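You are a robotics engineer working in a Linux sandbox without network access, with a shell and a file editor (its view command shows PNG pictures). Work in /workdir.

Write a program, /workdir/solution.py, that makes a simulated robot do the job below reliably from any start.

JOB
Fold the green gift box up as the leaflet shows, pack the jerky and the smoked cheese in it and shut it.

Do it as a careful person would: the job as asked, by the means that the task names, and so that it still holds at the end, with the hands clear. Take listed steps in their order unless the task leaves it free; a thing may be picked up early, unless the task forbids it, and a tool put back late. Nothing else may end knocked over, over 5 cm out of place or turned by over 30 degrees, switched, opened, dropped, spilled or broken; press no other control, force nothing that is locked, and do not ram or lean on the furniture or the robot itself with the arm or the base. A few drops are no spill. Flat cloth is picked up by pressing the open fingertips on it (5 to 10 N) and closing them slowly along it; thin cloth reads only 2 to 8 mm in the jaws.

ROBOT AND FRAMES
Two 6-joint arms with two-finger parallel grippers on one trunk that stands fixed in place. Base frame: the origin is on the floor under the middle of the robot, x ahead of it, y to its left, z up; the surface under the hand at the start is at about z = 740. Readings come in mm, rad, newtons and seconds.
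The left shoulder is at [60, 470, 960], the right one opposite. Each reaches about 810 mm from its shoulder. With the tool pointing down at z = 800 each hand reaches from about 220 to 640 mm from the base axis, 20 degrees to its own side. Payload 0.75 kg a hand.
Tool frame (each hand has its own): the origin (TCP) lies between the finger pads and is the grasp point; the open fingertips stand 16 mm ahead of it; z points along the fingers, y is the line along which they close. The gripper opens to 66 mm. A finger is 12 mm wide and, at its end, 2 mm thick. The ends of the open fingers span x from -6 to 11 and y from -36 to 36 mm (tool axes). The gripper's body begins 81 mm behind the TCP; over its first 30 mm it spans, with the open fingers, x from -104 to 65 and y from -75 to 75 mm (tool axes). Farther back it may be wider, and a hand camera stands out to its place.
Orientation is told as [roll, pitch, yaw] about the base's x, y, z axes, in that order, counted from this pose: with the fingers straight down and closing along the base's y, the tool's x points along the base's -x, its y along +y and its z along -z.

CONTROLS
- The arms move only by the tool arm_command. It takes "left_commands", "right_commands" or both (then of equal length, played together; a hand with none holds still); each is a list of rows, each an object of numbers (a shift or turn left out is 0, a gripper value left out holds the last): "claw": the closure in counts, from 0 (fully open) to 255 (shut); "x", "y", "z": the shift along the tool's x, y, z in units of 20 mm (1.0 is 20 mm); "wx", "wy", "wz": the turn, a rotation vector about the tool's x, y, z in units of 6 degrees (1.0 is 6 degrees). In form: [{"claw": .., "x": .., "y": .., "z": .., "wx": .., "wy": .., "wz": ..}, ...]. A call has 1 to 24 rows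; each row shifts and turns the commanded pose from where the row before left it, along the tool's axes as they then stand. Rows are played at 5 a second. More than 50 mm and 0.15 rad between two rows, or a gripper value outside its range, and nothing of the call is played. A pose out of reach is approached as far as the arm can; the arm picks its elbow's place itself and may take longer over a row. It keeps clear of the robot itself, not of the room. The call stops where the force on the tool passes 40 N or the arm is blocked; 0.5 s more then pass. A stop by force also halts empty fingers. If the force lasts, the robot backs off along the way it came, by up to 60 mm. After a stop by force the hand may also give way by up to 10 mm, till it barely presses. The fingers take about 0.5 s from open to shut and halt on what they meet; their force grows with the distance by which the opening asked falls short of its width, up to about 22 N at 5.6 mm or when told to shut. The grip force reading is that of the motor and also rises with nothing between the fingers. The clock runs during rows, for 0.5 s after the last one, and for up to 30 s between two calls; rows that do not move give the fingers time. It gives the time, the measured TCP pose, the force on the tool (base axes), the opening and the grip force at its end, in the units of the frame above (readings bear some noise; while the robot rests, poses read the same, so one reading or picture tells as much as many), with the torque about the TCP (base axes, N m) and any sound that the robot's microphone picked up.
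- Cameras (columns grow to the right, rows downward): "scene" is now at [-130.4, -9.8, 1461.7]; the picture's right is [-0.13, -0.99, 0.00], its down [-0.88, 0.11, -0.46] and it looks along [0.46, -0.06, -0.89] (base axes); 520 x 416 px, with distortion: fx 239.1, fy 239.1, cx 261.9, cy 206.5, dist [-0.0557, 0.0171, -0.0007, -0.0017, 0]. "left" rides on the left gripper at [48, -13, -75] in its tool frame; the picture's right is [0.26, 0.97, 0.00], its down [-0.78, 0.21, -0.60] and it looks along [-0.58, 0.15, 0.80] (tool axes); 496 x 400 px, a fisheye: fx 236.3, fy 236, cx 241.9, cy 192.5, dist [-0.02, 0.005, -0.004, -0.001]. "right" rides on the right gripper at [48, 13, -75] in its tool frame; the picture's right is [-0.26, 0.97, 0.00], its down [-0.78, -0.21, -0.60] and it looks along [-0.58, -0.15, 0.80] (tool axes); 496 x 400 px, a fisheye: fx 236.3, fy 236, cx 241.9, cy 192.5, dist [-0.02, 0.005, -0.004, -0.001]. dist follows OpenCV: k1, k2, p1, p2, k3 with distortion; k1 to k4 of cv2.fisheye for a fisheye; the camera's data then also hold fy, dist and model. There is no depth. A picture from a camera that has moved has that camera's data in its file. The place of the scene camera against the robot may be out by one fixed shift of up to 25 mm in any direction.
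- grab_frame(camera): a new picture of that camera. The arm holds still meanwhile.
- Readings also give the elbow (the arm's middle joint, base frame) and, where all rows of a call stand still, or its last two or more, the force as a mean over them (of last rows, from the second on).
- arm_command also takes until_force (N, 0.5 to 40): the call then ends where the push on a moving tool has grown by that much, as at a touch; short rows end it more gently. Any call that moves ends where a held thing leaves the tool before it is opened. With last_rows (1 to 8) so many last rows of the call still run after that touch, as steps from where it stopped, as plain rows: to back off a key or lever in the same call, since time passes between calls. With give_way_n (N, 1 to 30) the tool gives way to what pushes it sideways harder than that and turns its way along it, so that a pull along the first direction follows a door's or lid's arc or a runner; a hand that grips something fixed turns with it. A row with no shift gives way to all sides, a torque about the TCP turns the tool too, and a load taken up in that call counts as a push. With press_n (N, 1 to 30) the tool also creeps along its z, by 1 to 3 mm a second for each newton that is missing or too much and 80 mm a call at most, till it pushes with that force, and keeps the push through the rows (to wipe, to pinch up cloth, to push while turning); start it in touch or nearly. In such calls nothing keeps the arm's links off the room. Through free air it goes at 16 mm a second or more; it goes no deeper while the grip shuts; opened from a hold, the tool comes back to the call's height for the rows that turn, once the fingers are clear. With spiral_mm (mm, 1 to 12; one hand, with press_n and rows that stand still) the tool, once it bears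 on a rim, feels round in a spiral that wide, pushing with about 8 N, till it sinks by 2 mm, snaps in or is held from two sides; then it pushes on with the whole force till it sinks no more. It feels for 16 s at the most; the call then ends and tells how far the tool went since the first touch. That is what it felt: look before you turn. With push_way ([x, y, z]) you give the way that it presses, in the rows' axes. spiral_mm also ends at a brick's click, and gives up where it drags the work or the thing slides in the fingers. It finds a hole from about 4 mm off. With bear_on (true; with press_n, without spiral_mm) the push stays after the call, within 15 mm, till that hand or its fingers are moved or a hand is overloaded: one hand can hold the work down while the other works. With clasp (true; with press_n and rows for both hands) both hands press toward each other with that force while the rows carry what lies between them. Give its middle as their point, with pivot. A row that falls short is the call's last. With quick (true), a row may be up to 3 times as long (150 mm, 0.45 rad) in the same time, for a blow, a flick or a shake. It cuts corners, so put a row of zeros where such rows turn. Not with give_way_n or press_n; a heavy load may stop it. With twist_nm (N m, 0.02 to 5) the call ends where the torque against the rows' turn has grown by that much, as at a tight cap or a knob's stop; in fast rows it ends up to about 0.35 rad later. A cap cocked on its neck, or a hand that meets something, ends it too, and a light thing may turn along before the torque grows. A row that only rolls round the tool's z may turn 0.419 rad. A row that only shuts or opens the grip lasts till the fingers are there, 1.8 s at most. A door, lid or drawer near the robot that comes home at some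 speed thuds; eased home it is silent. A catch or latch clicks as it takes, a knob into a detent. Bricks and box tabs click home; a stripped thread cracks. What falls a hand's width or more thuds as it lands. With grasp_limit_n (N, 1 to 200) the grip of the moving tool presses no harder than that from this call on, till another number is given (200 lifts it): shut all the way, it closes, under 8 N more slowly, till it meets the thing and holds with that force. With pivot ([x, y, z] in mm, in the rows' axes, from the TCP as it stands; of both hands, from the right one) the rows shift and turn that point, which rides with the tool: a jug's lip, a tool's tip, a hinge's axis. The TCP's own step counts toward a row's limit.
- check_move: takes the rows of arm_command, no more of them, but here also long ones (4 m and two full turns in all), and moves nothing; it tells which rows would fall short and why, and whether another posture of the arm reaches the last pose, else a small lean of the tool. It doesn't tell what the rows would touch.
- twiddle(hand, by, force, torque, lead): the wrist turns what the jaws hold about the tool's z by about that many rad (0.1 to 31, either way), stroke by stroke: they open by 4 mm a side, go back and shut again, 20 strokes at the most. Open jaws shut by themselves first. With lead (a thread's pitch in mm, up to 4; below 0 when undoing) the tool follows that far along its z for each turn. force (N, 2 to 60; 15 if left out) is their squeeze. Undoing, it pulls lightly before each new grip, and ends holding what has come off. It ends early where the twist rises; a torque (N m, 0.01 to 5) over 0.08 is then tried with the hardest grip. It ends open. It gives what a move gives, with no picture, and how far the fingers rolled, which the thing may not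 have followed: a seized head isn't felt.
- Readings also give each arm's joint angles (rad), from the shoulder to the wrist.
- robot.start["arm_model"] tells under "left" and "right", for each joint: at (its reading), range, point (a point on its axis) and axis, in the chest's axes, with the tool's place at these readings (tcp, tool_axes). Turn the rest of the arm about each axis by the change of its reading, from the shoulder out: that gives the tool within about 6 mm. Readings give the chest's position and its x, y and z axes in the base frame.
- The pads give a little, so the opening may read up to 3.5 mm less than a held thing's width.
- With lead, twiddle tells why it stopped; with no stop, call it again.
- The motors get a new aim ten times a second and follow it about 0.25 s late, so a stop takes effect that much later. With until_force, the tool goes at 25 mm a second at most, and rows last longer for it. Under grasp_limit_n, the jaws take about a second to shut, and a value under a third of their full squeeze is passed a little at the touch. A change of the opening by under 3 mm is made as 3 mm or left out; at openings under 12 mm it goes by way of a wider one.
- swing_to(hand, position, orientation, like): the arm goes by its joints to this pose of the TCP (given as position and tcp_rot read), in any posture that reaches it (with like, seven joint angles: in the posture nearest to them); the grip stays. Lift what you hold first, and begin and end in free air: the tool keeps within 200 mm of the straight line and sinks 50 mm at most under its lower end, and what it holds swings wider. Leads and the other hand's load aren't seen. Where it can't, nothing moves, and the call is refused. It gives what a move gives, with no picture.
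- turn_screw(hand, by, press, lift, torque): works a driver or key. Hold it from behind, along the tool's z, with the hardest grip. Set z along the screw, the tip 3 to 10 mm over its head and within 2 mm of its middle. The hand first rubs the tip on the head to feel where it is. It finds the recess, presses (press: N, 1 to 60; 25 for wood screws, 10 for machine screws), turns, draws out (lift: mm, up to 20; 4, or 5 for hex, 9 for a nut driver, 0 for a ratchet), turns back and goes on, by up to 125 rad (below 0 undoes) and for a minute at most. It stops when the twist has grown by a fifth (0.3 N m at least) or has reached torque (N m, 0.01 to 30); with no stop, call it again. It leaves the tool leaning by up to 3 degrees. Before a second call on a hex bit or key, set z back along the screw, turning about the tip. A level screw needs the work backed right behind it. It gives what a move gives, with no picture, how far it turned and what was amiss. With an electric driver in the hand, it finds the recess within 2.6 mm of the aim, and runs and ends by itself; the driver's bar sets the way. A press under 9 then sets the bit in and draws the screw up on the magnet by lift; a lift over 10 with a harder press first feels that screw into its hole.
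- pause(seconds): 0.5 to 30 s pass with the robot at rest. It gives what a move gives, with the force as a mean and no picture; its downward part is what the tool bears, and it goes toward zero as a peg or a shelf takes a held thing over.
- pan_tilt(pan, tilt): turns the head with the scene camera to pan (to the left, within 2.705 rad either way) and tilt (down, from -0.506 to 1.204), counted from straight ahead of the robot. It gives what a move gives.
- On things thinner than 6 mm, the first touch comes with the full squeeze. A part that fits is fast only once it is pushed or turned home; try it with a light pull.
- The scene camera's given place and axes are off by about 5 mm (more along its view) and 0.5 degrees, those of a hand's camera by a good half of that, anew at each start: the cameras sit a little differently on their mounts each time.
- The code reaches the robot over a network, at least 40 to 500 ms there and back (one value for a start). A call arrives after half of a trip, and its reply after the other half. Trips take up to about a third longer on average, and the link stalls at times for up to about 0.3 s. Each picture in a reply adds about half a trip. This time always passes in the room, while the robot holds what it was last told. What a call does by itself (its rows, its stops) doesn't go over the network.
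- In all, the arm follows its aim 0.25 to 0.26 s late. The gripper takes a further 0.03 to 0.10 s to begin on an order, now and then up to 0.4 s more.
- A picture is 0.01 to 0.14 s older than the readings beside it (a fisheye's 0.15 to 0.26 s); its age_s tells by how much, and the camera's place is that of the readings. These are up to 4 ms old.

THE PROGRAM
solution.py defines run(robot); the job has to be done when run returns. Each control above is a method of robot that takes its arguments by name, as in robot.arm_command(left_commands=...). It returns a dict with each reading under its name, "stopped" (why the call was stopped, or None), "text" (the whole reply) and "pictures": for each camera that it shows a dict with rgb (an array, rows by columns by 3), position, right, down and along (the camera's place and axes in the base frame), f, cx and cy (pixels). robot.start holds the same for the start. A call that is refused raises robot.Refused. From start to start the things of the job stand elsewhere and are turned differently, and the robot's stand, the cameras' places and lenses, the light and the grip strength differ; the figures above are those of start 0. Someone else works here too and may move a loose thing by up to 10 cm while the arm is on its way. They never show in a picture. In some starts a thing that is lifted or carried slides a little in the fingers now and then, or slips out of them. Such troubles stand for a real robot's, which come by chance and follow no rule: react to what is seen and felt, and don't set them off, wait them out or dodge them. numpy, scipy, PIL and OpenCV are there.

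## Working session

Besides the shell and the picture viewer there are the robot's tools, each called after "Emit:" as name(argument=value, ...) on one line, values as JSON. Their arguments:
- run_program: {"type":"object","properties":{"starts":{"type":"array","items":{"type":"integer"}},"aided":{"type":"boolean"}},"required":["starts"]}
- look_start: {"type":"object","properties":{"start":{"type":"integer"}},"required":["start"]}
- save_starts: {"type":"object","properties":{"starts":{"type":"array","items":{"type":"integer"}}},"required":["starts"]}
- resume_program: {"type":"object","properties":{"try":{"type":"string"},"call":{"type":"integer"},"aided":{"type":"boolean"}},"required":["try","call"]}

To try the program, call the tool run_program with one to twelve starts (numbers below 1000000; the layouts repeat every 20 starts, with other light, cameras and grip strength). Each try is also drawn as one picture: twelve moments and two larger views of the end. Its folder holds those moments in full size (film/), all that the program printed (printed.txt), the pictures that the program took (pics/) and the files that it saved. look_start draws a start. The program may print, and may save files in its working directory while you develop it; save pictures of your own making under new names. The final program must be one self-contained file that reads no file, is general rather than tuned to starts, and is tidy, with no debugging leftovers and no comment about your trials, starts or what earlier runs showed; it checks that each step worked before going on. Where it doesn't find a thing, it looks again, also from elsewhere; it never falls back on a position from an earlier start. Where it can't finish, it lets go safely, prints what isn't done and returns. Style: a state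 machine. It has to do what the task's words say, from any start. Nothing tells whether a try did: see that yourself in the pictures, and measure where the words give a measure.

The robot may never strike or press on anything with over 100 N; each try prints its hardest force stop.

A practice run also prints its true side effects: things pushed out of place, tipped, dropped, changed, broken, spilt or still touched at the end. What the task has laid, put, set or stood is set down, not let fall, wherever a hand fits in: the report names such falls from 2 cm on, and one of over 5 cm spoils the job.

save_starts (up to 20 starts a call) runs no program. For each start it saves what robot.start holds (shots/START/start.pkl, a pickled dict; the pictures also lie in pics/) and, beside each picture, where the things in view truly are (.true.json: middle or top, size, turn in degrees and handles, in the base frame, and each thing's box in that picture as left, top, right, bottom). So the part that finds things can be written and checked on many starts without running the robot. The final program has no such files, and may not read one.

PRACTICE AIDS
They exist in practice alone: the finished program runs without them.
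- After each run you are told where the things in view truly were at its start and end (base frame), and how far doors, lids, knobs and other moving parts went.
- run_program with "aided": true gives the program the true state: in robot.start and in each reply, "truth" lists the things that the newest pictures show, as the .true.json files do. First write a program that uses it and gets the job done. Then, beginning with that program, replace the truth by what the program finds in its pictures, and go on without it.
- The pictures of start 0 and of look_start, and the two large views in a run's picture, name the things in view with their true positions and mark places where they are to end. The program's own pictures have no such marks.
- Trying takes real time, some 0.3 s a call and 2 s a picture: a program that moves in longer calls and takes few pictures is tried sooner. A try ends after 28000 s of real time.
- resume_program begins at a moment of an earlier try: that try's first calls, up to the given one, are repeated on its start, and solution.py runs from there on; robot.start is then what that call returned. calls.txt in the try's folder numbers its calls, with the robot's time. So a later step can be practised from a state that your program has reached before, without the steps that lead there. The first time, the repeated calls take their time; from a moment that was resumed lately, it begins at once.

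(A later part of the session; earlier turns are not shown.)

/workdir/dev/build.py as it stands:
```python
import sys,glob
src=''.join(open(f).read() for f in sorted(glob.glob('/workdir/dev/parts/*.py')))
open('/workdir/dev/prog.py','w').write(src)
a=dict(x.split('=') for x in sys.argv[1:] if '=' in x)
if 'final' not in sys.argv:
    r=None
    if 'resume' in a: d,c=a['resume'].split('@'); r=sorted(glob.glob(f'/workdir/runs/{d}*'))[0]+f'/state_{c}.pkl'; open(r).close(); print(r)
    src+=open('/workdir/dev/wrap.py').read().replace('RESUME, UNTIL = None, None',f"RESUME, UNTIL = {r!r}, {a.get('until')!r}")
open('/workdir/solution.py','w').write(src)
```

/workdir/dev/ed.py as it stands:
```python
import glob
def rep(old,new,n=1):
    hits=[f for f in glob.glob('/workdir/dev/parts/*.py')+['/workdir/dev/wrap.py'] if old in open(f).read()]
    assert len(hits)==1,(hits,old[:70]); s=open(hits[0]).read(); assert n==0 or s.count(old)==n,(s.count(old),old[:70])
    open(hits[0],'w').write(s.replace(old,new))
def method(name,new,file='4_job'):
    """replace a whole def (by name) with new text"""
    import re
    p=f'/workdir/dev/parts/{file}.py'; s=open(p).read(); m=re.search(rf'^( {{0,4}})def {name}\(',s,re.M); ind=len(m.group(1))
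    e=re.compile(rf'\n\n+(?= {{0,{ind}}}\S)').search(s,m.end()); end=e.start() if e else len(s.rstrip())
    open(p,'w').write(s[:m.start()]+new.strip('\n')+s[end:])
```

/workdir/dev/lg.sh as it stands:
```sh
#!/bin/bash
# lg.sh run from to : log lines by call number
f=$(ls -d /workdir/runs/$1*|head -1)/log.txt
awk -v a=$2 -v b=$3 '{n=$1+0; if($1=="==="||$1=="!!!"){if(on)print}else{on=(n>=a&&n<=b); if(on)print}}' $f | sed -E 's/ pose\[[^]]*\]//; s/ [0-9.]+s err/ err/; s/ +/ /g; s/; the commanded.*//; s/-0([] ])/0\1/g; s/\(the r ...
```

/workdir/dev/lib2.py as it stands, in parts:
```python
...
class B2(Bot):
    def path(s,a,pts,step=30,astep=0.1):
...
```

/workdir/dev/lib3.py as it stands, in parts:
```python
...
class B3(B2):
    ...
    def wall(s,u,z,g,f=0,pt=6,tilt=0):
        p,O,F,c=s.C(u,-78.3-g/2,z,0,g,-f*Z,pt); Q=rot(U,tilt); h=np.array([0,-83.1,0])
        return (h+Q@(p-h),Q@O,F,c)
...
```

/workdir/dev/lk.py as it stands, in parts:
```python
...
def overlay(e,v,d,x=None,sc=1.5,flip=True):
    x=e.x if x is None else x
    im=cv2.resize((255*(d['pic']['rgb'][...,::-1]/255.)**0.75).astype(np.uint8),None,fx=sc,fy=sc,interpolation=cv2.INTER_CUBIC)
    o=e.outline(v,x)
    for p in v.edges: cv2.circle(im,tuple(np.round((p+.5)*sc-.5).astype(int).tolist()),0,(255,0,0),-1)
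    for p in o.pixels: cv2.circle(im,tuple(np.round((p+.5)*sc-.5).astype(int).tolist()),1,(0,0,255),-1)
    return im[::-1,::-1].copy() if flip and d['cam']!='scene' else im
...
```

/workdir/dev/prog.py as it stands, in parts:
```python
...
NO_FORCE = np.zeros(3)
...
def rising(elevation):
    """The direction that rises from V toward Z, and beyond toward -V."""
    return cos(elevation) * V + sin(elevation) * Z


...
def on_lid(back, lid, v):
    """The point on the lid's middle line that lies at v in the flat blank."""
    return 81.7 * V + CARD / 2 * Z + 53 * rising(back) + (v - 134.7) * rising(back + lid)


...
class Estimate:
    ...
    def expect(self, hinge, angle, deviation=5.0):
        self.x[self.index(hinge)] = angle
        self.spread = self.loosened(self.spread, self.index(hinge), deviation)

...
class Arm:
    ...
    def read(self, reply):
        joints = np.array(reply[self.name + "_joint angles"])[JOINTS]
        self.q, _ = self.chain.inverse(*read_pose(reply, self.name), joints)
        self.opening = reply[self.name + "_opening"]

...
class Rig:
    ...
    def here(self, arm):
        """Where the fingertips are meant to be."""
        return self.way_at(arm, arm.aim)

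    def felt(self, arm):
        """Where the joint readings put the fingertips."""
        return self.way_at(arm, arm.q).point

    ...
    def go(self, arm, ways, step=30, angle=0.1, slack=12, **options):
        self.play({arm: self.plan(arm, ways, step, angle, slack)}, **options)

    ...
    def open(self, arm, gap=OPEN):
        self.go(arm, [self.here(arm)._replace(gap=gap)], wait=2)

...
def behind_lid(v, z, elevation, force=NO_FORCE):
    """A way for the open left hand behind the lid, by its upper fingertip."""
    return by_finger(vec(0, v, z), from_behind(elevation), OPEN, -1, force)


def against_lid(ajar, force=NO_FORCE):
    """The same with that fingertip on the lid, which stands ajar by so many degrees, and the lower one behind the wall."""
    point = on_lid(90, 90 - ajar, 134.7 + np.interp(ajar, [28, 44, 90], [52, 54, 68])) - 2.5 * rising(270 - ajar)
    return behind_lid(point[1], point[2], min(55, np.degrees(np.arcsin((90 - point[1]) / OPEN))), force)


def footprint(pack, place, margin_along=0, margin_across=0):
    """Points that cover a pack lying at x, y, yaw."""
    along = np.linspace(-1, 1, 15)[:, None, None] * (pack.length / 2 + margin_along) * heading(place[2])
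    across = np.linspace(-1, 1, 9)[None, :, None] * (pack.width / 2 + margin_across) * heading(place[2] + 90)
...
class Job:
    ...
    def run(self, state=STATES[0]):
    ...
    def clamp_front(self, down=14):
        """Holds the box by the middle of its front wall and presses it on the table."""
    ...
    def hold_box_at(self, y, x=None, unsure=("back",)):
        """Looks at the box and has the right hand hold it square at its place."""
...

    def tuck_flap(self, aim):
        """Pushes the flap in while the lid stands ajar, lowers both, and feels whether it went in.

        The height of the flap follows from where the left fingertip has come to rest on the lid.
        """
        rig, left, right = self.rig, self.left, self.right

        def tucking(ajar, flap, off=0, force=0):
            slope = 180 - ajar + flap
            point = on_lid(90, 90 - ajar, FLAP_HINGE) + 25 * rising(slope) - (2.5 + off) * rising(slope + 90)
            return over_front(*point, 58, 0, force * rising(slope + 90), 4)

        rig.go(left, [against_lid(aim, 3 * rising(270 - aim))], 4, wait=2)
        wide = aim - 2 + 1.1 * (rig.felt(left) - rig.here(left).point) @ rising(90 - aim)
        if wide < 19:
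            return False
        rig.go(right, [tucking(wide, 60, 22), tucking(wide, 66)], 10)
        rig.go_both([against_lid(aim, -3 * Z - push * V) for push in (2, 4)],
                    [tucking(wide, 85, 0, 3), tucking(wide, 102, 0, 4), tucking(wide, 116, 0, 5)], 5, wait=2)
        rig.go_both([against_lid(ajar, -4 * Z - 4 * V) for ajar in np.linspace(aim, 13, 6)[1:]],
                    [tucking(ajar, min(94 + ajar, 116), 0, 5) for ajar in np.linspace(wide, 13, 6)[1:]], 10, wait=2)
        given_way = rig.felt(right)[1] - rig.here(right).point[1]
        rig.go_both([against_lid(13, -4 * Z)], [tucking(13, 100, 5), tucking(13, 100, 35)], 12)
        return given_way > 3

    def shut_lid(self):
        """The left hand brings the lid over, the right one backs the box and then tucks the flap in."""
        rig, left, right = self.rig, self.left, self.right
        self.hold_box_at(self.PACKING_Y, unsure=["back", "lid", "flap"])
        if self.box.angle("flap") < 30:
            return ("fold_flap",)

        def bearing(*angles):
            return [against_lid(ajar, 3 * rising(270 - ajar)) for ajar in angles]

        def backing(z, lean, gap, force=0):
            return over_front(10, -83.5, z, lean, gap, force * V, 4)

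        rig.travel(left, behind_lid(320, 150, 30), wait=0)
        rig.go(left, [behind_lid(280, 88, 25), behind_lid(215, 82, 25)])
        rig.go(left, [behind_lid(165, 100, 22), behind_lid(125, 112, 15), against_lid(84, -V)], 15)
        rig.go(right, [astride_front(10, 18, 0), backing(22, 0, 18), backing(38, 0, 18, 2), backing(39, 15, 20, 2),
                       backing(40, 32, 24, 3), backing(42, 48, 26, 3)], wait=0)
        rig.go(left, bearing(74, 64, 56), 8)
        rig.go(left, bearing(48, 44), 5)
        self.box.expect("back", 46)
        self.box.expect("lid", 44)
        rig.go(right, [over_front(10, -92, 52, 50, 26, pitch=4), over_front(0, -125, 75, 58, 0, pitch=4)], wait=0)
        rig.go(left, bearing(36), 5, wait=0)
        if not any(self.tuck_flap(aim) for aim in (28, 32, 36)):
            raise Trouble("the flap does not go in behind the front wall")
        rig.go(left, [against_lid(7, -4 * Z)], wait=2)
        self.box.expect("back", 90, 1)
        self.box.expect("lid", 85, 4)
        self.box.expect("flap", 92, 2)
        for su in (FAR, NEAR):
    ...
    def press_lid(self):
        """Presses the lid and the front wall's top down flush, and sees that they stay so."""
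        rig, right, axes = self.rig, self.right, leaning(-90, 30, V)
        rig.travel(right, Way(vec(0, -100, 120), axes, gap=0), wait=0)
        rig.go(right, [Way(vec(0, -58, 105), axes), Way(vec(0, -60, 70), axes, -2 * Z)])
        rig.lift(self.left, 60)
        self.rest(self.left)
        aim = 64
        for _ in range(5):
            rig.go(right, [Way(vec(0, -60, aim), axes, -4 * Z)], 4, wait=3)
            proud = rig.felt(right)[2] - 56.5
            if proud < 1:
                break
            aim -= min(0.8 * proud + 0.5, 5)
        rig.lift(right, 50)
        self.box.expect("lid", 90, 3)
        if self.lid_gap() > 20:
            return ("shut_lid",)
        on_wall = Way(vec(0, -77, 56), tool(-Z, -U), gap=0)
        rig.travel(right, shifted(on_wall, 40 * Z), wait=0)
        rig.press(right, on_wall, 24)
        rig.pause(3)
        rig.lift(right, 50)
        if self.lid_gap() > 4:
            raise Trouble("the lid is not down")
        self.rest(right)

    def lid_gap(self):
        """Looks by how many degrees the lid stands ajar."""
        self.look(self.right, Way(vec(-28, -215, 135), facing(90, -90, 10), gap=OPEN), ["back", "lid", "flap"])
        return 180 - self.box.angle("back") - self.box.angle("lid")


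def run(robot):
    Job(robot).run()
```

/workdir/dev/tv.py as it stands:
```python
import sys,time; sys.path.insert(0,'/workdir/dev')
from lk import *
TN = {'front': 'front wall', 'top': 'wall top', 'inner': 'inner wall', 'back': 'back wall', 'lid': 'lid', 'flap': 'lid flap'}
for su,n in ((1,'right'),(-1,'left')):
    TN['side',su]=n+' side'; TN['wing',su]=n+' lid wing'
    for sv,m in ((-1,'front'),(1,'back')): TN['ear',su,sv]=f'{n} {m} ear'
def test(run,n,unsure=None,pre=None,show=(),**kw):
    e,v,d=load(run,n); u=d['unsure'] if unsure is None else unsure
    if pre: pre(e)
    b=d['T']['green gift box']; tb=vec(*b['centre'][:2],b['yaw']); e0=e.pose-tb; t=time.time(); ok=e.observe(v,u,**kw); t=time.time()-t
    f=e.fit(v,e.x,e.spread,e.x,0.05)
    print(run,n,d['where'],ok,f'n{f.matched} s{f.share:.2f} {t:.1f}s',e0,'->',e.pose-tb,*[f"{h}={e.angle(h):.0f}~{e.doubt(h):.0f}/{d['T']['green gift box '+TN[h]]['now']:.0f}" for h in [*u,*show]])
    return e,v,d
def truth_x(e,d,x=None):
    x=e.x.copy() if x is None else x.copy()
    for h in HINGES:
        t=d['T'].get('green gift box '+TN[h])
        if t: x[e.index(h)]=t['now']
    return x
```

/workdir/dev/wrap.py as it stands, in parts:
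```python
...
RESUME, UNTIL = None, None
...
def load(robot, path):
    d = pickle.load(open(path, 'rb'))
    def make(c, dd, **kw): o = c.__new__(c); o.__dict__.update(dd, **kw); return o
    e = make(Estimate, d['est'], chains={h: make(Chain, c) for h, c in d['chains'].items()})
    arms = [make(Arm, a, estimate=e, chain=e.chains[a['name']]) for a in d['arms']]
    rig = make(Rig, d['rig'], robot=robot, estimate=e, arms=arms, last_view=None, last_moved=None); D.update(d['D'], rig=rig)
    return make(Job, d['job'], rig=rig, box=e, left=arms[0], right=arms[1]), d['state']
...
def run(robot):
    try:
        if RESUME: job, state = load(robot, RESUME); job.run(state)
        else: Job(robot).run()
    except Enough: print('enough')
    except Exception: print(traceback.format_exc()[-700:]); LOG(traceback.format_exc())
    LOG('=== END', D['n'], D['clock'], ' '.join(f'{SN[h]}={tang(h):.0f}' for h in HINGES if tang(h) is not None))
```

```bash
cd /workdir/dev && cat > /tmp/t.py <<'EOF'
import sys; sys.path.insert(0,'/workdir/dev')
from tv import *
def pre(e): e.expect('back',46); e.expect('lid',44); e.expect('flap',70)
ims=[]
for r,n in (('062',552),('061',746),('061',749)):
    e,v,d=test(r,n,pre=pre); ims.append(overlay(e,v,d,sc=1.2))
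cv2.imwrite('/workdir/v.png',np.hstack(ims))
EOF
python3 /tmp/t.py
```

```text
062 552 look:965 True n72 s0.92 1.8s [ 9.3 -2.8 -0.3] -> [13.2 -5.4 -0.6] back=43~2/47 lid=47~4/44 flap=69~4/72
061 746 look:965 True n227 s0.86 1.2s [ 6.8 33.5 -1.2] -> [ 6.8  3.7 -0. ] back=44~2/45 lid=48~2/46 flap=64~2/65
061 749 look:965 True n71 s0.88 1.4s [ 7.   3.6 -0.1] -> [10.9  5.  -0.1] back=46~3/45 lid=47~3/46 flap=62~3/65
```

View /workdir/v.png

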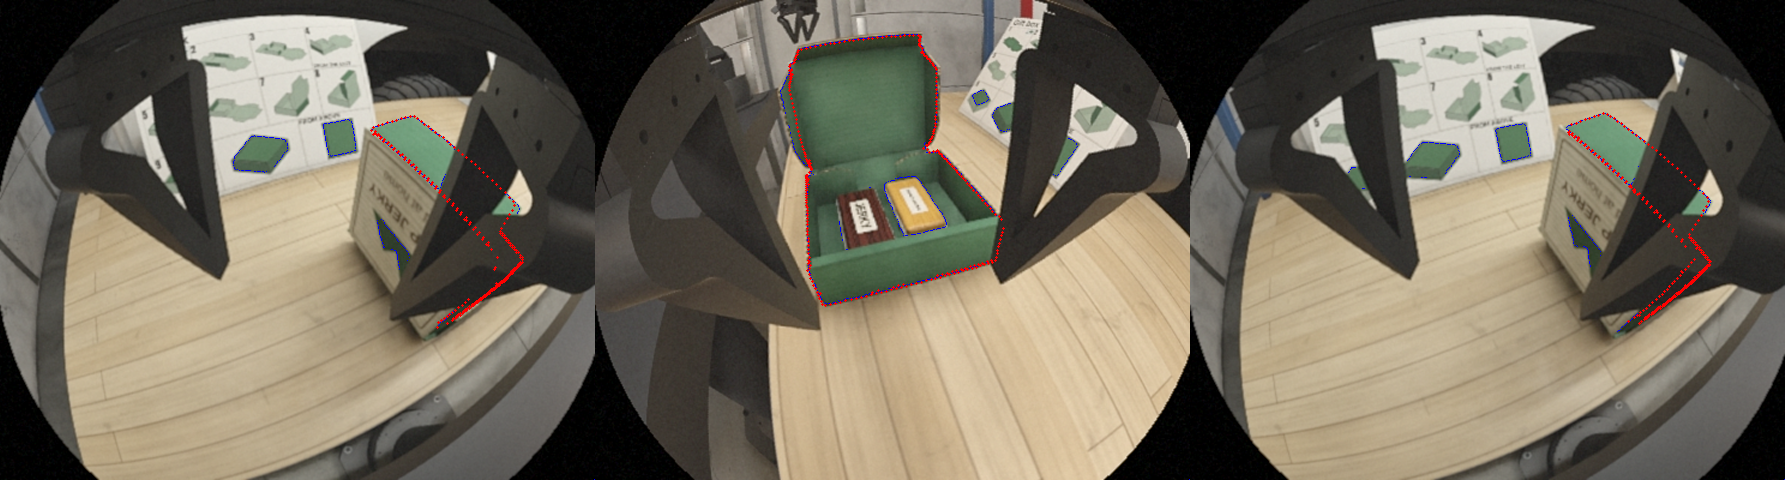

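```bash
cd /workdir/dev && cat > /tmp/e.py <<'EOF'
import sys; sys.path.insert(0,'/workdir/dev')
from ed import *
rep('''        self.box.expect("back", 46)
        self.box.expect("lid", 44)
''','''        self.expect_sprung_lid()
''')
rep('''        self.hold_box_at(self.PACKING_Y, unsure=["back", "lid", "flap"])
        if self.box.angle("flap") < 30:
''','''        if self.box.angle("lid") < 20:
            self.hold_box_at(self.PACKING_Y, unsure=["back", "lid", "flap"])
        else:
            self.lid_gap()
            self.clamp_front()
        if self.box.angle("flap") < 30:
''')
rep('''        if self.lid_gap() > 20:
            return ("shut_lid",)
''','''        if self.lid_gap() > 20:
            self.expect_sprung_lid()
            return ("shut_lid",)
''')
rep('''    def tuck_flap(self, aim):''','''    def expect_sprung_lid(self):
        """A lid that has been brought over and let go again stands about upright."""
        for hinge, angle in (("back", 46), ("lid", 44), ("flap", 68)):
            self.box.expect(hinge, angle)

    def tuck_flap(self, aim):''')
rep("job, state = load(robot, RESUME); job.run(state)","job, state = load(robot, RESUME); exec(PRE); job.run(state)")
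rep("RESUME, UNTIL = None, None\n","RESUME, UNTIL = None, None\nPRE = ''\n")
s=open('build.py').read()
s=s.replace("x.split('=')","x.split('=',1)").replace("""{a.get('until')!r}")""","""{a.get('until')!r}").replace("PRE = ''",f"PRE = {a.get('pre','')!r}")""")
open('build.py','w').write(s)
EOF
python3 /tmp/e.py; cd ..; python3 dev/build.py resume=062_start28@549 pre="job.expect_sprung_lid()"
```

```text
/workdir/runs/062_start28/state_549.pkl
```

Emit:
resume_program(try="062_start28", call=549, aided=true)

```text
start 28: the program ran to its end; ended at 1676 s after 290 calls; force stops 3, the hardest at 42 N; side effects: none; picture: runs/063_start28/film.png
truly, at the start (base frame, mm): green gift box middle [442.0, -16.0, 741.0], turned 12.0 degrees; jerky middle [332.0, -260.0, 750.0], turned 179.0 degrees; green gift box inside top [442.0, -14.0, 743.0], turned 12.0 degrees; smoked cheese middle [609.0, -287.0, 751.0], turned -98.0 degrees; green gift box left back ear middle [309.0, 65.0, 741.0], turned to 0.0 degrees (shut 90.0, open 0.0); green gift box back wall middle [419.0, 90.0, 741.0], turned to -0.0 degrees (shut 90.0, open 0.0); green gift box left side middle [332.0, -40.0, 741.0], turned to -0.0 degrees (shut 90.0, open 0.0); green gift box left lid wing middle [296.0, 172.0, 741.0], turned to 0.0 degrees (shut 90.0, open 0.0); green gift box lid middle [397.0, 191.0, 741.0], turned to 0.0 degrees (shut 90.0, open 0.0); green gift box right back ear middle [530.0, 113.0, 741.0], turned to 0.0 degrees (shut 90.0, open 0.0); green gift box right lid wing middle [496.0, 216.0, 741.0], turned to 0.0 degrees (shut 90.0, open 0.0); green gift box left front ear middle [355.0, -145.0, 741.0], turned to -0.0 degrees (shut 90.0, open 0.0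); green gift box right side middle [553.0, 8.0, 741.0], turned to -0.0 degrees (shut 90.0, open 0.0); green gift box lid flap middle [376.0, 287.0, 741.0], turned to 0.0 degrees (shut 90.0, open 0.0); green gift box front wall middle [465.0, -122.0, 741.0], turned to -0.0 degrees (shut 90.0, open 0.0); green gift box inner wall middle [478.0, -179.0, 741.0], turned to -0.0 degrees (shut 90.0, open 0.0)
truly, at the end (base frame, mm): green gift box middle [396.0, -59.0, 741.0], turned -7.0 degrees; jerky middle [367.0, -47.0, 753.0], turned -96.0 degrees; green gift box inside top [396.0, -57.0, 743.0], turned -7.0 degrees; smoked cheese middle [429.0, -50.0, 754.0], turned -98.0 degrees; green gift box wall top middle [386.0, -137.0, 795.0], turned to 75.7 degrees (shut 90.0, open 0.0); green gift box front wall middle [386.0, -140.0, 768.0], turned to 89.7 degrees (shut 90.0, open 0.0); green gift box inner wall middle [387.0, -133.0, 770.0], turned to 103.3 degrees (shut 90.0, open 0.0); breaker points middle [433.0, -513.0, 748.0], turned -90.0 degrees; green gift box left side middle [310.0, -48.0, 768.0], turned to 88.7 degrees (shut 90.0, open 0.0); condenser middle [508.0, -513.0, 748.0], turned -90.0 degrees; green gift box lid flap middle [406.0, 19.0, 937.0], turned to 77.2 degrees (shut 90.0, open 0.0); green gift box right side middle [483.0, -70.0, 768.0], turned to 89.0 degrees (shut 90.0, open 0.0); green gift box left lid wing middle [323.0, 38.0, 860.0], turned to 83.4 degrees (shut 90.0, open 0.0); breaker plate middle [459.0, -610.0, 749.0], turned -90.0 degrees; green gift box lid middle [410.0, 48.0, 858.0], turned to 45.6 degrees (shut 90.0, open 0.0); green gift box left back ear middle [349.0, 26.0, 769.0], turned to 88.9 degrees (shut 90.0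, open 0.0)
truly, parts that move: green gift box left back ear turns from 90 (shut) to 0 (open) degrees: 0 at the start, 0 to 101.2 on the way, 88.9 at the end; green gift box back wall turns from 90 (shut) to 0 (open) degrees: -0 at the start, -0 to 90.8 on the way, 50.1 at the end; green gift box left side turns from 90 (shut) to 0 (open) degrees: -0 at the start, -0 to 89.1 on the way, 88.7 at the end; green gift box left lid wing turns from 90 (shut) to 0 (open) degrees: 0 at the start, 0 to 87.5 on the way, 83.4 at the end; green gift box lid turns from 90 (shut) to 0 (open) degrees: 0 at the start, -14 to 77.7 on the way, 45.6 at the end; green gift box right back ear turns from 90 (shut) to 0 (open) degrees: 0 at the start, 0 to 101.1 on the way, 89.2 at the end; green gift box right lid wing turns from 90 (shut) to 0 (open) degrees: 0 at the start, 0 to 88.9 on the way, 88.7 at the end; green gift box left front ear turns from 90 (shut) to 0 (open) degrees: -0 at the start, -0 to -0 on the way, -0 at the end
@ 570 shut_lid: the move was stopped: stopped in row 3 (left hand): the force on the tool passed its limit at 40 N (the readings are from after the stop); the commanded pose is now the measured one
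@ 599 shut_lid: the move was stopped: stopped in row 3 (left hand): the force on the tool passed its limit at 40 N (the readings are from after the stop); the commanded pose is now the measured one
Not done: press_lid
```

```bash
cd /workdir && dev/lg.sh 063_start28 549 660 230
```

```text
550 look:963 r[-27 -217 136] e[1 -2 1] F[-6 -5 1] o66 box[-9 3 1 0 0]
552 LOOK right True n280 s0.96 err[ 9.4 0.9 -0.1] B=44~1/86? Lid=46~2/44 Fl=71~2/72 RBe=96~3/89 LBe=93~3/89
553 clamp_front:1415 r[10 -78 80] e[0 0 0] F[-6 -9 1] o36 box[-9 -1 1 0 0] B=47
554 clamp_front:1416 r[9 -79 17] e[-1 0 -1] F[1 1 4] o36 box[-9 -1 1 0 0]
555 clamp_front:1417 r[9 -79 17] e[-1 0 -1] F[1 0 6] o8 box[-9 -3 1 0 0]
556 clamp_front:1419 r[10 -79 17] e[0 0 1] F[4 4 19] o8 box[-9 -3 1 0 0]
557 shut_lid:1776 l[-2 338 121] e[-2 1 -1] F[3 -1 3] o66 box[-9 -3 1 0 0]
558 shut_lid:1777 l[1 230 52] e[1 1 0] F[-4 1 4] o66 box[-9 -3 1 0 0]
559 shut_lid:1778 l[1 84 91] e[1 0 2] F[-5 6 7] o65 box[-9 -3 1 0 0] B=78
560 shut_lid:1779 r[2 -71 51] e[-8 4 -1] F[1 0 3] o26 box[-11 1 1 -1 0] B=84 Fl=59
561 shut_lid:1781 l[-3 66 83] e[-3 -5 6] F[-2 5 1] o65 box[-11 1 1 -1 0] B=90
562 shut_lid:1782 l[-3 62 80] e[-3 -6 10] F[-4 6 6] o65 box[-11 1 1 -1 0]
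563 shut_lid:1784 r[1 -126 73] e[1 -1 -2] F[6 4 -6] o0 box[-10 0 1 -1 0]
564 shut_lid:1785 l[-2 59 78] e[-2 -6 12] F[-4 7 6] o65 box[-10 0 1 -1 0] Lid=48 Lw=86
565 tuck_flap:1746 l[-1 56 76] e[-1 -8 14] F[-8 12 21] o64 box[-9 -2 1 -1 0] Lid=52
566 tuck_flap:1750 r[0 -66 133] e[0 -1 0] F[-4 -5 5] o0 box[-9 -2 1 -1 0] Fl=73
567 tuck_flap:1751 l[0 55 76] e[0 -9 14] F[-5 12 19] o65 r[-10 -41 119] e[-10 8 0] F[-4 -9 4] o0 box[-9 -2 1 -1 0] Fl=129
568 tuck_flap:1753 l[3 47 75] e[3 -12 26] F[-9 16 30] o64 r[-14 -54 69] e[-14 14 5] F[2 2 4] o0 box[-6 -10 1 -1 0] Fl=75 RBe=99 LBe=99
569 tuck_flap:1756 l[4 46 75] e[4 -12 26] F[-9 11 29] o64 r[-1 -106 64] e[-1 0 -2] F[5 5 -6] o0 box[-6 -11 1 -1 0]
570 shut_lid:1788 l[4 46 76] e[4 -12 32] F[-1 1 1] o66 box[-6 -11 1 -1 0] stopped in row 3 (left hand): the force on the tool passed its limit at 40 N 
!!! TROUBLE the move was stopped: stopped in row 3 (left hand): the force on the tool passed its limit at 40 N 
571 draw_back:946 l[4 46 76] e[0 0 0] F[-1 1 0] o66 box[-6 -11 1 -1 0] RBe=94 LBe=94
572 draw_back:948 l[2 82 123] e[-1 -1 0] F[7 -7 -4] o66 box[-6 -11 1 -1 0] B=63 Lw=84
573 let_go:935 box[-6 -11 1 -1 0]
574 rest:956 l[289 419 218] e[-1 -1 -2] F[5 -2 1] o66 box[365 -9 1 0 0] B=50 Lid=46
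575 draw_back:943 r[-2 -106 101] e[-1 -1 -3] F[6 4 -6] o0 box[-6 -11 1 -1 0]
576 let_go:935 box[-6 -11 1 -1 0]
577 rest:955 r[366 -107 108] e[1 0 -2] F[2 1 -6] o0 box[365 -9 1 0 0]
578 rest:956 r[309 -320 199] e[-1 0 -1] F[8 3 0] o66 box[365 -9 1 0 0]
=== shut_lid () call 578 t=1153
579 look:963 r[-27 -216 134] e[1 -1 -1] F[-5 -5 1] o66 box[-6 -11 1 -1 0]
581 LOOK right True n250 s0.90 err[7.4 3.5 0.2] B=49~1/50 Lid=47~2/46 Fl=77~2/75 RBe=96~3/92
582 clamp_front:1415 r[9 -80 78] e[-1 -2 -2] F[-6 -8 0] o36 box[-7 -4 1 0 0]
583 clamp_front:1416 r[9 -79 17] e[-1 -1 -1] F[1 -1 3] o36 box[-7 -4 1 0 0]
584 clamp_front:1417 r[9 -79 16] e[-1 -1 -2] F[-1 -1 4] o8 box[-7 -4 1 0 0] I=97
585 clamp_front:1419 r[9 -79 16] e[-1 -1 0] F[2 1 20] o8 box[-7 -4 1 0 0]
586 shut_lid:1776 l[-2 337 122] e[-2 0 0] F[2 -1 4] o66 box[-7 -4 1 0 0]
587 shut_lid:1777 l[0 229 53] e[0 0 1] F[-5 2 5] o66 box[-7 -4 1 0 0]
588 shut_lid:1778 l[-1 84 91] e[-1 0 3] F[-6 6 6] o65 box[-7 -4 1 0 0] B=77
589 shut_lid:1779 r[3 -69 52] e[-7 6 0] F[0 0 3] o26 box[-9 2 1 -1 0] T=82 B=86 Fl=60 RBe=92
590 shut_lid:1781 l[-2 67 83] e[-2 -4 6] F[-1 4 1] o65 box[-8 2 1 -1 0] B=90
591 shut_lid:1782 l[-1 63 80] e[-1 -4 10] F[-3 7 6] o65 box[-8 2 1 -1 0]
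592 shut_lid:1784 r[0 -125 73] e[0 0 -2] F[6 4 -6] o0 box[-8 2 1 -1 0]
593 shut_lid:1785 l[-1 61 78] e[-1 -4 12] F[-4 6 6] o65 box[-8 2 1 -1 0]
594 tuck_flap:1746 l[0 58 75] e[0 -6 14] F[-8 12 18] o65 box[-7 0 1 -1 0] Lid=53 Lw=87
595 tuck_flap:1750 r[1 -65 136] e[1 -1 0] F[-5 -6 4] o0 box[-7 0 1 -1 0] Fl=66
596 tuck_flap:1751 l[1 56 76] e[1 -8 14] F[-3 9 16] o65 r[-11 -41 122] e[-11 7 0] F[-4 -8 4] o0 box[-7 -2 1 -1 0] Fl=129
597 tuck_flap:1753 l[4 49 75] e[4 -10 26] F[-6 15 27] o64 r[-15 -54 68] e[-15 14 4] F[1 1 3] o0 box[-4 -9 1 -1 0] Fl=76 RBe=97 LBe=97
598 tuck_flap:1756 l[4 48 75] e[4 -10 25] F[-6 8 27] o64 r[-1 -105 64] e[-1 1 -1] F[5 5 -7] o0 box[-4 -9 1 -1 0]
599 shut_lid:1788 l[5 48 76] e[5 -10 32] F[0 2 3] o65 box[-3 -10 1 -2 0] stopped in row 3 (left hand): the force on the tool passed its limit at 40 N 
!!! TROUBLE the move was stopped: stopped in row 3 (left hand): the force on the tool passed its limit at 40 N 
600 draw_back:946 l[5 48 76] e[0 0 0] F[-1 0 1] o66 box[-3 -10 1 -2 0] RBe=94 LBe=94
601 draw_back:948 l[5 85 121] e[1 0 -2] F[7 -6 -4] o66 box[-3 -10 1 -2 0] B=63 Lw=84
602 let_go:935 box[-3 -10 1 -2 0]
603 rest:956 l[290 418 217] e[0 -2 -3] F[6 -2 1] o66 box[369 -15 1 -2 0] B=50 Lid=46
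604 draw_back:943 r[-1 -105 104] e[0 0 -1] F[5 3 -6] o0 box[-3 -10 1 -2 0]
605 let_go:935 box[-3 -10 1 -2 0]
606 rest:955 r[368 -113 107] e[-1 -1 -3] F[0 1 -7] o0 box[369 -15 1 -2 0]
607 rest:956 r[310 -319 198] e[0 1 -2] F[7 3 0] o66 box[369 -15 1 -2 0]
=== shut_lid () call 607 t=1212
608 look:963 r[-27 -215 135] e[1 0 0] F[-5 -4 1] o66 box[-3 -10 1 -2 0]
610 LOOK right True n268 s0.88 err[5. 6.8 1.6] T=86~1/82 I=94~1/97 B=51~1/50? Lid=44~1/46 Fl=80~1/76 RBe=96~3/92
611 clamp_front:1415 r[10 -80 79] e[0 -2 -1] F[-5 -8 1] o36 box[-5 -7 1 -2 0]
612 clamp_front:1416 r[9 -80 17] e[-1 -1 -1] F[2 1 4] o36 box[-5 -7 1 -2 0]
613 clamp_front:1417 r[9 -80 17] e[-1 -2 -1] F[2 -1 4] o8 box[-5 -4 1 -2 0]
614 clamp_front:1419 r[9 -80 17] e[-1 -2 1] F[1 1 19] o8 box[-5 -4 1 -2 0]
615 shut_lid:1776 l[-2 337 122] e[-2 0 0] F[2 0 3] o66 box[-5 -4 1 -2 0]
616 shut_lid:1777 l[-1 228 52] e[-1 -1 0] F[-5 2 4] o66 box[-5 -4 1 -2 0]
617 shut_lid:1778 l[0 82 91] e[0 -2 3] F[-5 6 6] o66 box[-5 -4 1 -1 0] B=80
618 shut_lid:1779 r[2 -70 51] e[-8 5 -1] F[0 -1 3] o25 box[-7 2 1 -2 0] B=88 Lid=42 Fl=61
619 shut_lid:1781 l[-2 66 83] e[-2 -5 6] F[-3 4 -1] o65 box[-7 2 1 -2 0] B=90
620 shut_lid:1782 l[-2 63 80] e[-2 -5 10] F[-4 7 7] o65 box[-7 2 1 -2 0]
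621 shut_lid:1784 r[-1 -127 74] e[-1 -2 -1] F[5 3 -6] o0 box[-7 1 1 -2 0]
622 shut_lid:1785 l[-1 60 78] e[-1 -5 12] F[-4 7 8] o65 box[-7 1 1 -2 0] Lid=48
623 tuck_flap:1746 l[1 56 76] e[1 -7 14] F[-7 10 18] o64 box[-5 -1 1 -2 0] Lid=53 Lw=87
624 tuck_flap:1750 r[0 -66 133] e[0 -1 -1] F[-4 -7 4] o0 box[-5 -1 1 -2 0] Fl=72
625 tuck_flap:1751 l[1 55 76] e[1 -8 14] F[-2 10 18] o65 r[-11 -42 119] e[-11 7 -1] F[-5 -8 3] o0 box[-5 -2 1 -2 0] Fl=127
626 tuck_flap:1753 l[4 49 75] e[4 -10 26] F[-8 15 29] o64 r[-16 -55 67] e[-16 14 4] F[0 1 4] o0 box[-3 -8 1 -2 0] Fl=76 RBe=98 LBe=98
627 tuck_flap:1756 l[4 48 75] e[4 -10 25] F[-11 11 29] o64 r[-1 -106 65] e[-1 0 -1] F[5 4 -7] o0 box[-3 -9 1 -2 0]
628 shut_lid:1788 l[5 47 75] e[5 -10 31] F[-12 12 33] o64 box[-1 -10 1 -2 0]
=== press_lid () call 628 t=1257
629 press_lid:1799 r[-1 -99 120] e[-1 1 0] F[1 -1 -5] o0 box[-1 -11 1 -2 0]
630 press_lid:1800 r[2 -65 66] e[2 -5 -4] F[2 1 5] o0 box[-1 -11 1 -3 0] Lid=65 Fl=119
631 press_lid:1801 l[6 46 75] e[6 -11 31] F[-7 12 30] o64 box[-1 -11 1 -3 0]
632 press_lid:1801 l[-1 57 103] e[-1 0 -1] F[-1 1 -5] o66 box[-1 -11 1 -3 0] B=85 Lid=71 Fl=111 RBe=90 LBe=90
633 rest:955 l[373 49 109] e[-1 0 -1] F[0 -1 -6] o66 box[373 -19 1 -3 0]
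634 rest:956 l[291 419 219] e[1 -1 -1] F[6 -3 2] o66 box[373 -19 1 -3 0]
635 press_lid:1805 r[-1 -66 57] e[-1 -6 -7] F[-1 -1 4] o0 box[-1 -10 1 -3 0] Fl=108
636 press_lid:1810 r[-1 -66 57] e[-1 -6 -7] F[-2 -3 1] o0 box[-1 -10 1 -3 0]
637 press_lid:1810 r[3 -63 113] e[3 -3 -1] F[0 0 -5] o0 box[-1 -10 1 -3 0] B=47 Lid=43 Fl=76 Lw=84
638 look:963 r[-30 -216 135] e[-2 -1 0] F[6 5 -2] o66 box[-1 -10 1 -3 0]
640 LOOK right True n227 s0.89 err[6.8 3.5 1.1] T=86~1/80 I=94~1/99 B=38~2/47? Lid=61~2/43 Fl=59~3/76 Lw=87~1/84
=== shut_lid () call 640 t=1276
641 look:963 r[-28 -215 134] e[0 0 -1] F[6 5 -3] o66 box[-7 -4 1 -1 0]
643 LOOK right True n242 s0.94 err[7.1 3.5 1. ] T=86~1/80 I=94~1/99 B=46~1/47? Lid=46~2/43 Fl=74~2/76
644 clamp_front:1415 r[11 -80 79] e[1 -2 -1] F[-6 -9 2] o36 box[-7 -4 1 -1 0]
645 clamp_front:1416 r[11 -79 18] e[1 -1 0] F[1 -1 3] o36 box[-7 -4 1 -1 0]
646 clamp_front:1417 r[11 -80 17] e[1 -1 -1] F[0 -1 4] o8 box[-7 -4 1 -1 0] I=100
647 clamp_front:1419 r[11 -80 17] e[1 -1 1] F[0 -1 19] o8 box[-7 -4 1 -1 0]
648 shut_lid:1776 l[-1 338 121] e[-1 2 0] F[2 -1 4] o66 box[-7 -4 1 -1 0]
649 shut_lid:1777 l[-1 230 51] e[-1 1 -1] F[-6 1 5] o66 box[-7 -4 1 -1 0]
650 shut_lid:1778 l[-1 83 91] e[-1 -1 3] F[-6 5 6] o65 box[-7 -4 1 -1 0] B=78 Lid=46
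651 shut_lid:1779 r[3 -70 52] e[-7 4 0] F[1 -1 3] o25 box[-8 1 2 -1 0] B=86 Lid=43 Fl=61
652 shut_lid:1781 l[-4 66 83] e[-4 -4 6] F[-2 5 0] o65 box[-8 2 1 -1 0] B=90
653 shut_lid:1782 l[-1 62 80] e[-1 -5 10] F[-4 6 5] o65 box[-8 1 1 -1 0]
654 shut_lid:1784 r[0 -126 76] e[0 -1 1] F[5 4 -6] o0 box[-8 1 1 -1 0]
655 shut_lid:1785 l[0 61 78] e[0 -4 12] F[-4 7 6] o65 box[-8 1 1 -1 0] Lid=48
656 tuck_flap:1746 l[1 58 76] e[1 -6 14] F[-10 11 18] o65 box[-7 0 1 -1 0] Lid=53 Lw=87
657 tuck_flap:1750 r[1 -64 137] e[1 0 1] F[-5 -5 4] o0 box[-7 -1 1 -1 0] Fl=67
658 tuck_flap:1751 l[1 56 76] e[1 -7 14] F[-4 12 19] o65 r[-11 -40 122] e[-11 8 1] F[-4 -9 5] o0 box[-7 -1 1 -1 0] Fl=129
659 tuck_flap:1753 l[5 48 75] e[5 -10 26] F[-9 15 27] o64 r[-15 -55 68] e[-15 13 4] F[1 2 3] o0 box[-4 -9 1 -2 0] Fl=76 RBe=95 LBe=95
660 tuck_flap:1756 l[5 48 75] e[5 -10 25] F[-8 8 25] o64 r[-2 -106 65] e[-2 1 -1] F[5 4 -6] o0 box[-4 -9 1 -2 0]
```

```bash
cd /workdir/dev && cat > /tmp/e.py <<'EOF'
import sys; sys.path.insert(0,'/workdir/dev')
from ed import *
method('against_lid','''
def against_lid(ajar, force=NO_FORCE):
    """The same with that fingertip on the lid, which stands ajar by so many degrees.

    The lower fingertip passes well behind the lid's hinge and ends against the back wall.
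    """
    point = on_lid(90, 90 - ajar, 187) - 2.5 * rising(270 - ajar)
    return behind_lid(point[1], point[2], np.interp(ajar, [28, 42, 84], [55, 60, 25]), force)
''')
rep("behind_lid(165, 100, 22), behind_lid(125, 112, 15), against_lid(84, -V)","behind_lid(165, 100, 25), behind_lid(120, 110, 25), against_lid(84, -V)")
rep('''        wide = aim - 2 + 1.1 * (rig.felt(left) - rig.here(left).point) @ rising(90 - aim)
        if wide < 19:
''','''        wide = felt_ajar(aim)
        if wide < 19:
''')
rep('''        rig.go(left, [against_lid(aim, 3 * rising(270 - aim))], 4, wait=2)
''','''        def felt_ajar(meant):
            return meant - 2 + 1.1 * (rig.felt(left) - rig.here(left).point) @ rising(90 - meant)

        rig.go(left, [against_lid(aim, 3 * rising(270 - aim))], 4, wait=2)
''')
rep('''        given_way = rig.felt(right)[1] - rig.here(right).point[1]
''','''        went_in = rig.felt(right)[1] - rig.here(right).point[1] > 3 and felt_ajar(13) < 20
''')
rep("        return given_way > 3\n","        return went_in\n")
EOF
python3 /tmp/e.py; cd ..; python3 dev/build.py resume=062_start28@549 pre="job.expect_sprung_lid()"
```

```text
/workdir/runs/062_start28/state_549.pkl
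```

Emit:
resume_program(try="062_start28", call=549, aided=true)

```text
start 28: the program ran to its end; ended at 1180 s after 45 calls; force stops 0; side effects: none; picture: runs/064_start28/film.png
truly, at the start (base frame, mm): green gift box middle [442.0, -16.0, 741.0], turned 12.0 degrees; jerky middle [332.0, -260.0, 750.0], turned 179.0 degrees; green gift box inside top [442.0, -14.0, 743.0], turned 12.0 degrees; smoked cheese middle [609.0, -287.0, 751.0], turned -98.0 degrees; green gift box left back ear middle [309.0, 65.0, 741.0], turned to 0.0 degrees (shut 90.0, open 0.0); green gift box back wall middle [419.0, 90.0, 741.0], turned to -0.0 degrees (shut 90.0, open 0.0); green gift box left side middle [332.0, -40.0, 741.0], turned to -0.0 degrees (shut 90.0, open 0.0); green gift box left lid wing middle [296.0, 172.0, 741.0], turned to 0.0 degrees (shut 90.0, open 0.0); green gift box lid middle [397.0, 191.0, 741.0], turned to 0.0 degrees (shut 90.0, open 0.0); green gift box right back ear middle [530.0, 113.0, 741.0], turned to 0.0 degrees (shut 90.0, open 0.0); green gift box right lid wing middle [496.0, 216.0, 741.0], turned to 0.0 degrees (shut 90.0, open 0.0); green gift box left front ear middle [355.0, -145.0, 741.0], turned to -0.0 degrees (shut 90.0, open 0.0); green gift box right side middle [553.0, 8.0, 741.0], turned to -0.0 degrees (shut 90.0, open 0.0); green gift box lid flap middle [376.0, 287.0, 741.0], turned to 0.0 degrees (shut 90.0, open 0.0); green gift box front wall middle [465.0, -122.0, 741.0], turned to -0.0 degrees (shut 90.0, open 0.0); green gift box inner wall middle [478.0, -179.0, 741.0], turned to -0.0 degrees (shut 90.0, open 0.0)
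truly, at the end (base frame, mm): green gift box middle [359.0, -1.0, 741.0], turned 0.0 degrees; green gift box wall top middle [359.0, -79.0, 795.0], turned to 88.3 degrees (shut 90.0, open 0.0); green gift box front wall middle [359.0, -83.0, 768.0], turned to 89.5 degrees (shut 90.0, open 0.0); breaker points middle [433.0, -513.0, 748.0], turned -90.0 degrees; green gift box lid flap middle [359.0, -71.0, 775.0], turned to 88.1 degrees (shut 90.0, open 0.0); green gift box inner wall middle [359.0, -75.0, 769.0], turned to 90.9 degrees (shut 90.0, open 0.0); condenser middle [508.0, -513.0, 748.0], turned -90.0 degrees; green gift box lid middle [359.0, 6.0, 796.0], turned to 91.5 degrees (shut 90.0, open 0.0); green gift box left lid wing middle [276.0, 3.0, 775.0], turned to 87.9 degrees (shut 90.0, open 0.0); green gift box left side middle [272.0, -1.0, 768.0], turned to 89.4 degrees (shut 90.0, open 0.0); breaker plate middle [459.0, -610.0, 749.0], turned -90.0 degrees; green gift box right side middle [446.0, -1.0, 768.0], turned to 89.4 degrees (shut 90.0, open 0.0); green gift box left back ear middle [302.0, 78.0, 768.0], turned to 89.4 degrees (shut 90.0, open 0.0); green gift box back wall middle [359.0, 82.0, 768.0], turned to 87.5 degrees (shut 90.0, open 0.0)
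truly, parts that move: green gift box left back ear turns from 90 (shut) to 0 (open) degrees: 0 at the start, 0 to 90.6 on the way, 89.4 at the end; green gift box back wall turns from 90 (shut) to 0 (open) degrees: -0 at the start, -0 to 90.5 on the way, 87.5 at the end; green gift box left side turns from 90 (shut) to 0 (open) degrees: -0 at the start, -0 to 89.4 on the way, 89.4 at the end; green gift box left lid wing turns from 90 (shut) to 0 (open) degrees: 0 at the start, 0 to 88 on the way, 87.9 at the end; green gift box lid turns from 90 (shut) to 0 (open) degrees: 0 at the start, 0 to 92.1 on the way, 91.5 at the end; green gift box right back ear turns from 90 (shut) to 0 (open) degrees: 0 at the start, 0 to 90.6 on the way, 89.4 at the end; green gift box right lid wing turns from 90 (shut) to 0 (open) degrees: 0 at the start, 0 to 88.9 on the way, 88.8 at the end; green gift box left front ear turns from 90 (shut) to 0 (open) degrees: -0 at the start, -0 to 89.6 on the way, 89.6 at the end
The box is folded, packed and shut.
```

```bash
cd /workdir && dev/lg.sh 064_start28 557 660 200; python3 dev/build.py
```

```text
557 shut_lid:1782 l[-2 337 121] e[-2 0 -1] F[3 -1 3] o66 box[-9 -3 1 0 0]
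558 shut_lid:1783 l[1 231 52] e[1 2 0] F[-3 2 2] o66 box[-9 -3 1 0 0]
559 shut_lid:1784 l[-2 91 77] e[-2 -2 0] F[-6 5 4] o66 box[-9 -3 1 0 0] B=65 Lid=50
560 shut_lid:1785 r[1 -69 53] e[-9 6 1] F[2 0 3] o26 box[-11 3 1 -1 0] B=69
561 shut_lid:1787 l[-6 74 77] e[-6 -5 0] F[0 3 -5] o66 box[-12 3 1 0 0] B=80 Lid=57
562 shut_lid:1788 l[-5 70 75] e[-5 -4 -1] F[-5 7 4] o66 box[-12 3 1 0 0] B=83 Lid=62 Lw=87
563 shut_lid:1790 r[0 -125 73] e[0 0 -2] F[6 4 -6] o0 box[-12 3 1 0 0]
564 shut_lid:1791 l[-5 65 68] e[-5 -3 -2] F[-5 5 4] o66 box[-12 3 1 0 0] Lid=67
565 tuck_flap:1752 l[-6 61 59] e[-6 -2 -3] F[0 -1 5] o66 box[-12 3 1 0 0] B=88 Lid=70
566 tuck_flap:1756 r[0 -80 96] e[0 0 0] F[-5 -5 3] o0 box[-12 3 1 0 0]
567 tuck_flap:1757 l[-6 62 59] e[-6 -2 -4] F[1 4 4] o66 r[-9 -53 88] e[-9 8 2] F[-5 -8 4] o0 box[-12 3 1 0 0] Fl=118
568 tuck_flap:1759 l[-4 55 50] e[-4 -3 1] F[-5 10 10] o66 r[-11 -58 66] e[-11 10 2] F[1 -1 2] o0 box[-11 -1 1 -1 0] Lid=76 Fl=124
569 tuck_flap:1762 l[-4 56 46] e[-4 -2 -4] F[-3 3 5] o66 r[-1 -105 64] e[-1 1 -1] F[6 5 -7] o0 box[-11 -1 1 -1 0] Lid=83 Fl=94
570 shut_lid:1794 l[-4 56 42] e[-4 -1 -3] F[-3 3 6] o66 box[-11 -1 1 -1 0] Lid=87
=== press_lid () call 570 t=1139
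571 press_lid:1805 r[0 -99 121] e[0 1 1] F[1 1 -5] o0 box[-11 -1 1 -1 0]
572 press_lid:1806 r[-1 -63 68] e[-1 -3 -2] F[0 1 4] o0 box[-11 -1 1 -1 0] Fl=92
573 press_lid:1807 l[-3 56 42] e[-3 -1 -3] F[-4 4 2] o66 box[-11 -2 2 -1 0]
574 press_lid:1807 l[-1 56 101] e[-1 -1 -3] F[0 0 -5] o66 box[-11 -3 1 -1 0]
575 rest:958 l[368 58 108] e[-1 -1 -2] F[0 1 -7] o66 box[359 -1 1 0 0]
576 rest:959 l[288 421 217] e[-2 1 -3] F[5 -2 1] o66 box[359 -1 1 0 0]
577 press_lid:1811 r[-3 -65 59] e[-3 -5 -5] F[-2 -3 3] o0 box[-11 -3 1 -1 0] Lid=91 Fl=89
578 press_lid:1811 r[-3 -66 56] e[-3 -6 -6] F[-3 -3 4] o0 box[-11 -3 1 -1 0]
579 press_lid:1816 r[-2 -64 57] e[-2 -4 -5] F[-1 -1 2] o0 box[-11 -3 1 -1 0]
580 press_lid:1816 r[2 -61 110] e[2 -1 -2] F[1 -1 -5] o0 box[-11 -3 1 -1 0]
581 look:966 r[-29 -216 134] e[-1 -1 -1] F[6 6 -2] o66 box[-11 -3 1 -1 0]
583 LOOK right True n251 s0.99 err[10. 3.2 0.7] B=90~5/89 Lid=92~6/92 Fl=74~7/88
584 press_lid:1822 r[0 -76 94] e[0 1 -2] F[-6 -9 0] o0 box[-10 -3 1 -1 0]
585 press_lid:1823 r[0 -77 70] e[0 0 0] F[1 1 3] o0 box[-10 -3 1 -1 0]
586 press_lid:1823 r[0 -77 58] e[0 0 2] F[1 0 7] o0 box[-10 -3 1 -1 0]
587 press_lid:1823 r[0 -76 58] e[0 1 2] F[0 0 22] o0 box[-10 -3 1 -1 0] T=88
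589 press_lid:1825 r[0 -76 58] e[0 1 2] F[0 1 3] o0 box[-10 -3 1 -1 0] I=91
590 press_lid:1825 r[0 -76 106] e[0 1 0] F[2 1 -4] o0 box[-10 -3 1 -1 0]
591 look:966 r[-30 -215 134] e[-2 0 -1] F[7 6 -1] o66 box[-10 -3 1 -1 0]
593 LOOK right True n219 s0.98 err[9.3 3.3 0.6] I=94~1/91 B=96~3/88 Lid=83~4/92 Fl=53~6/88
594 rest:959 r[312 -319 201] e[2 1 1] F[5 5 0] o66 box[359 -1 1 0 0]
=== END 594 1180.2 F=90 T=88 I=91 B=88 Lid=92 Fl=88 Rs=89 Rw=89 RFe=90 RBe=89 Ls=89 Lw=88 LFe=90 LBe=89
```

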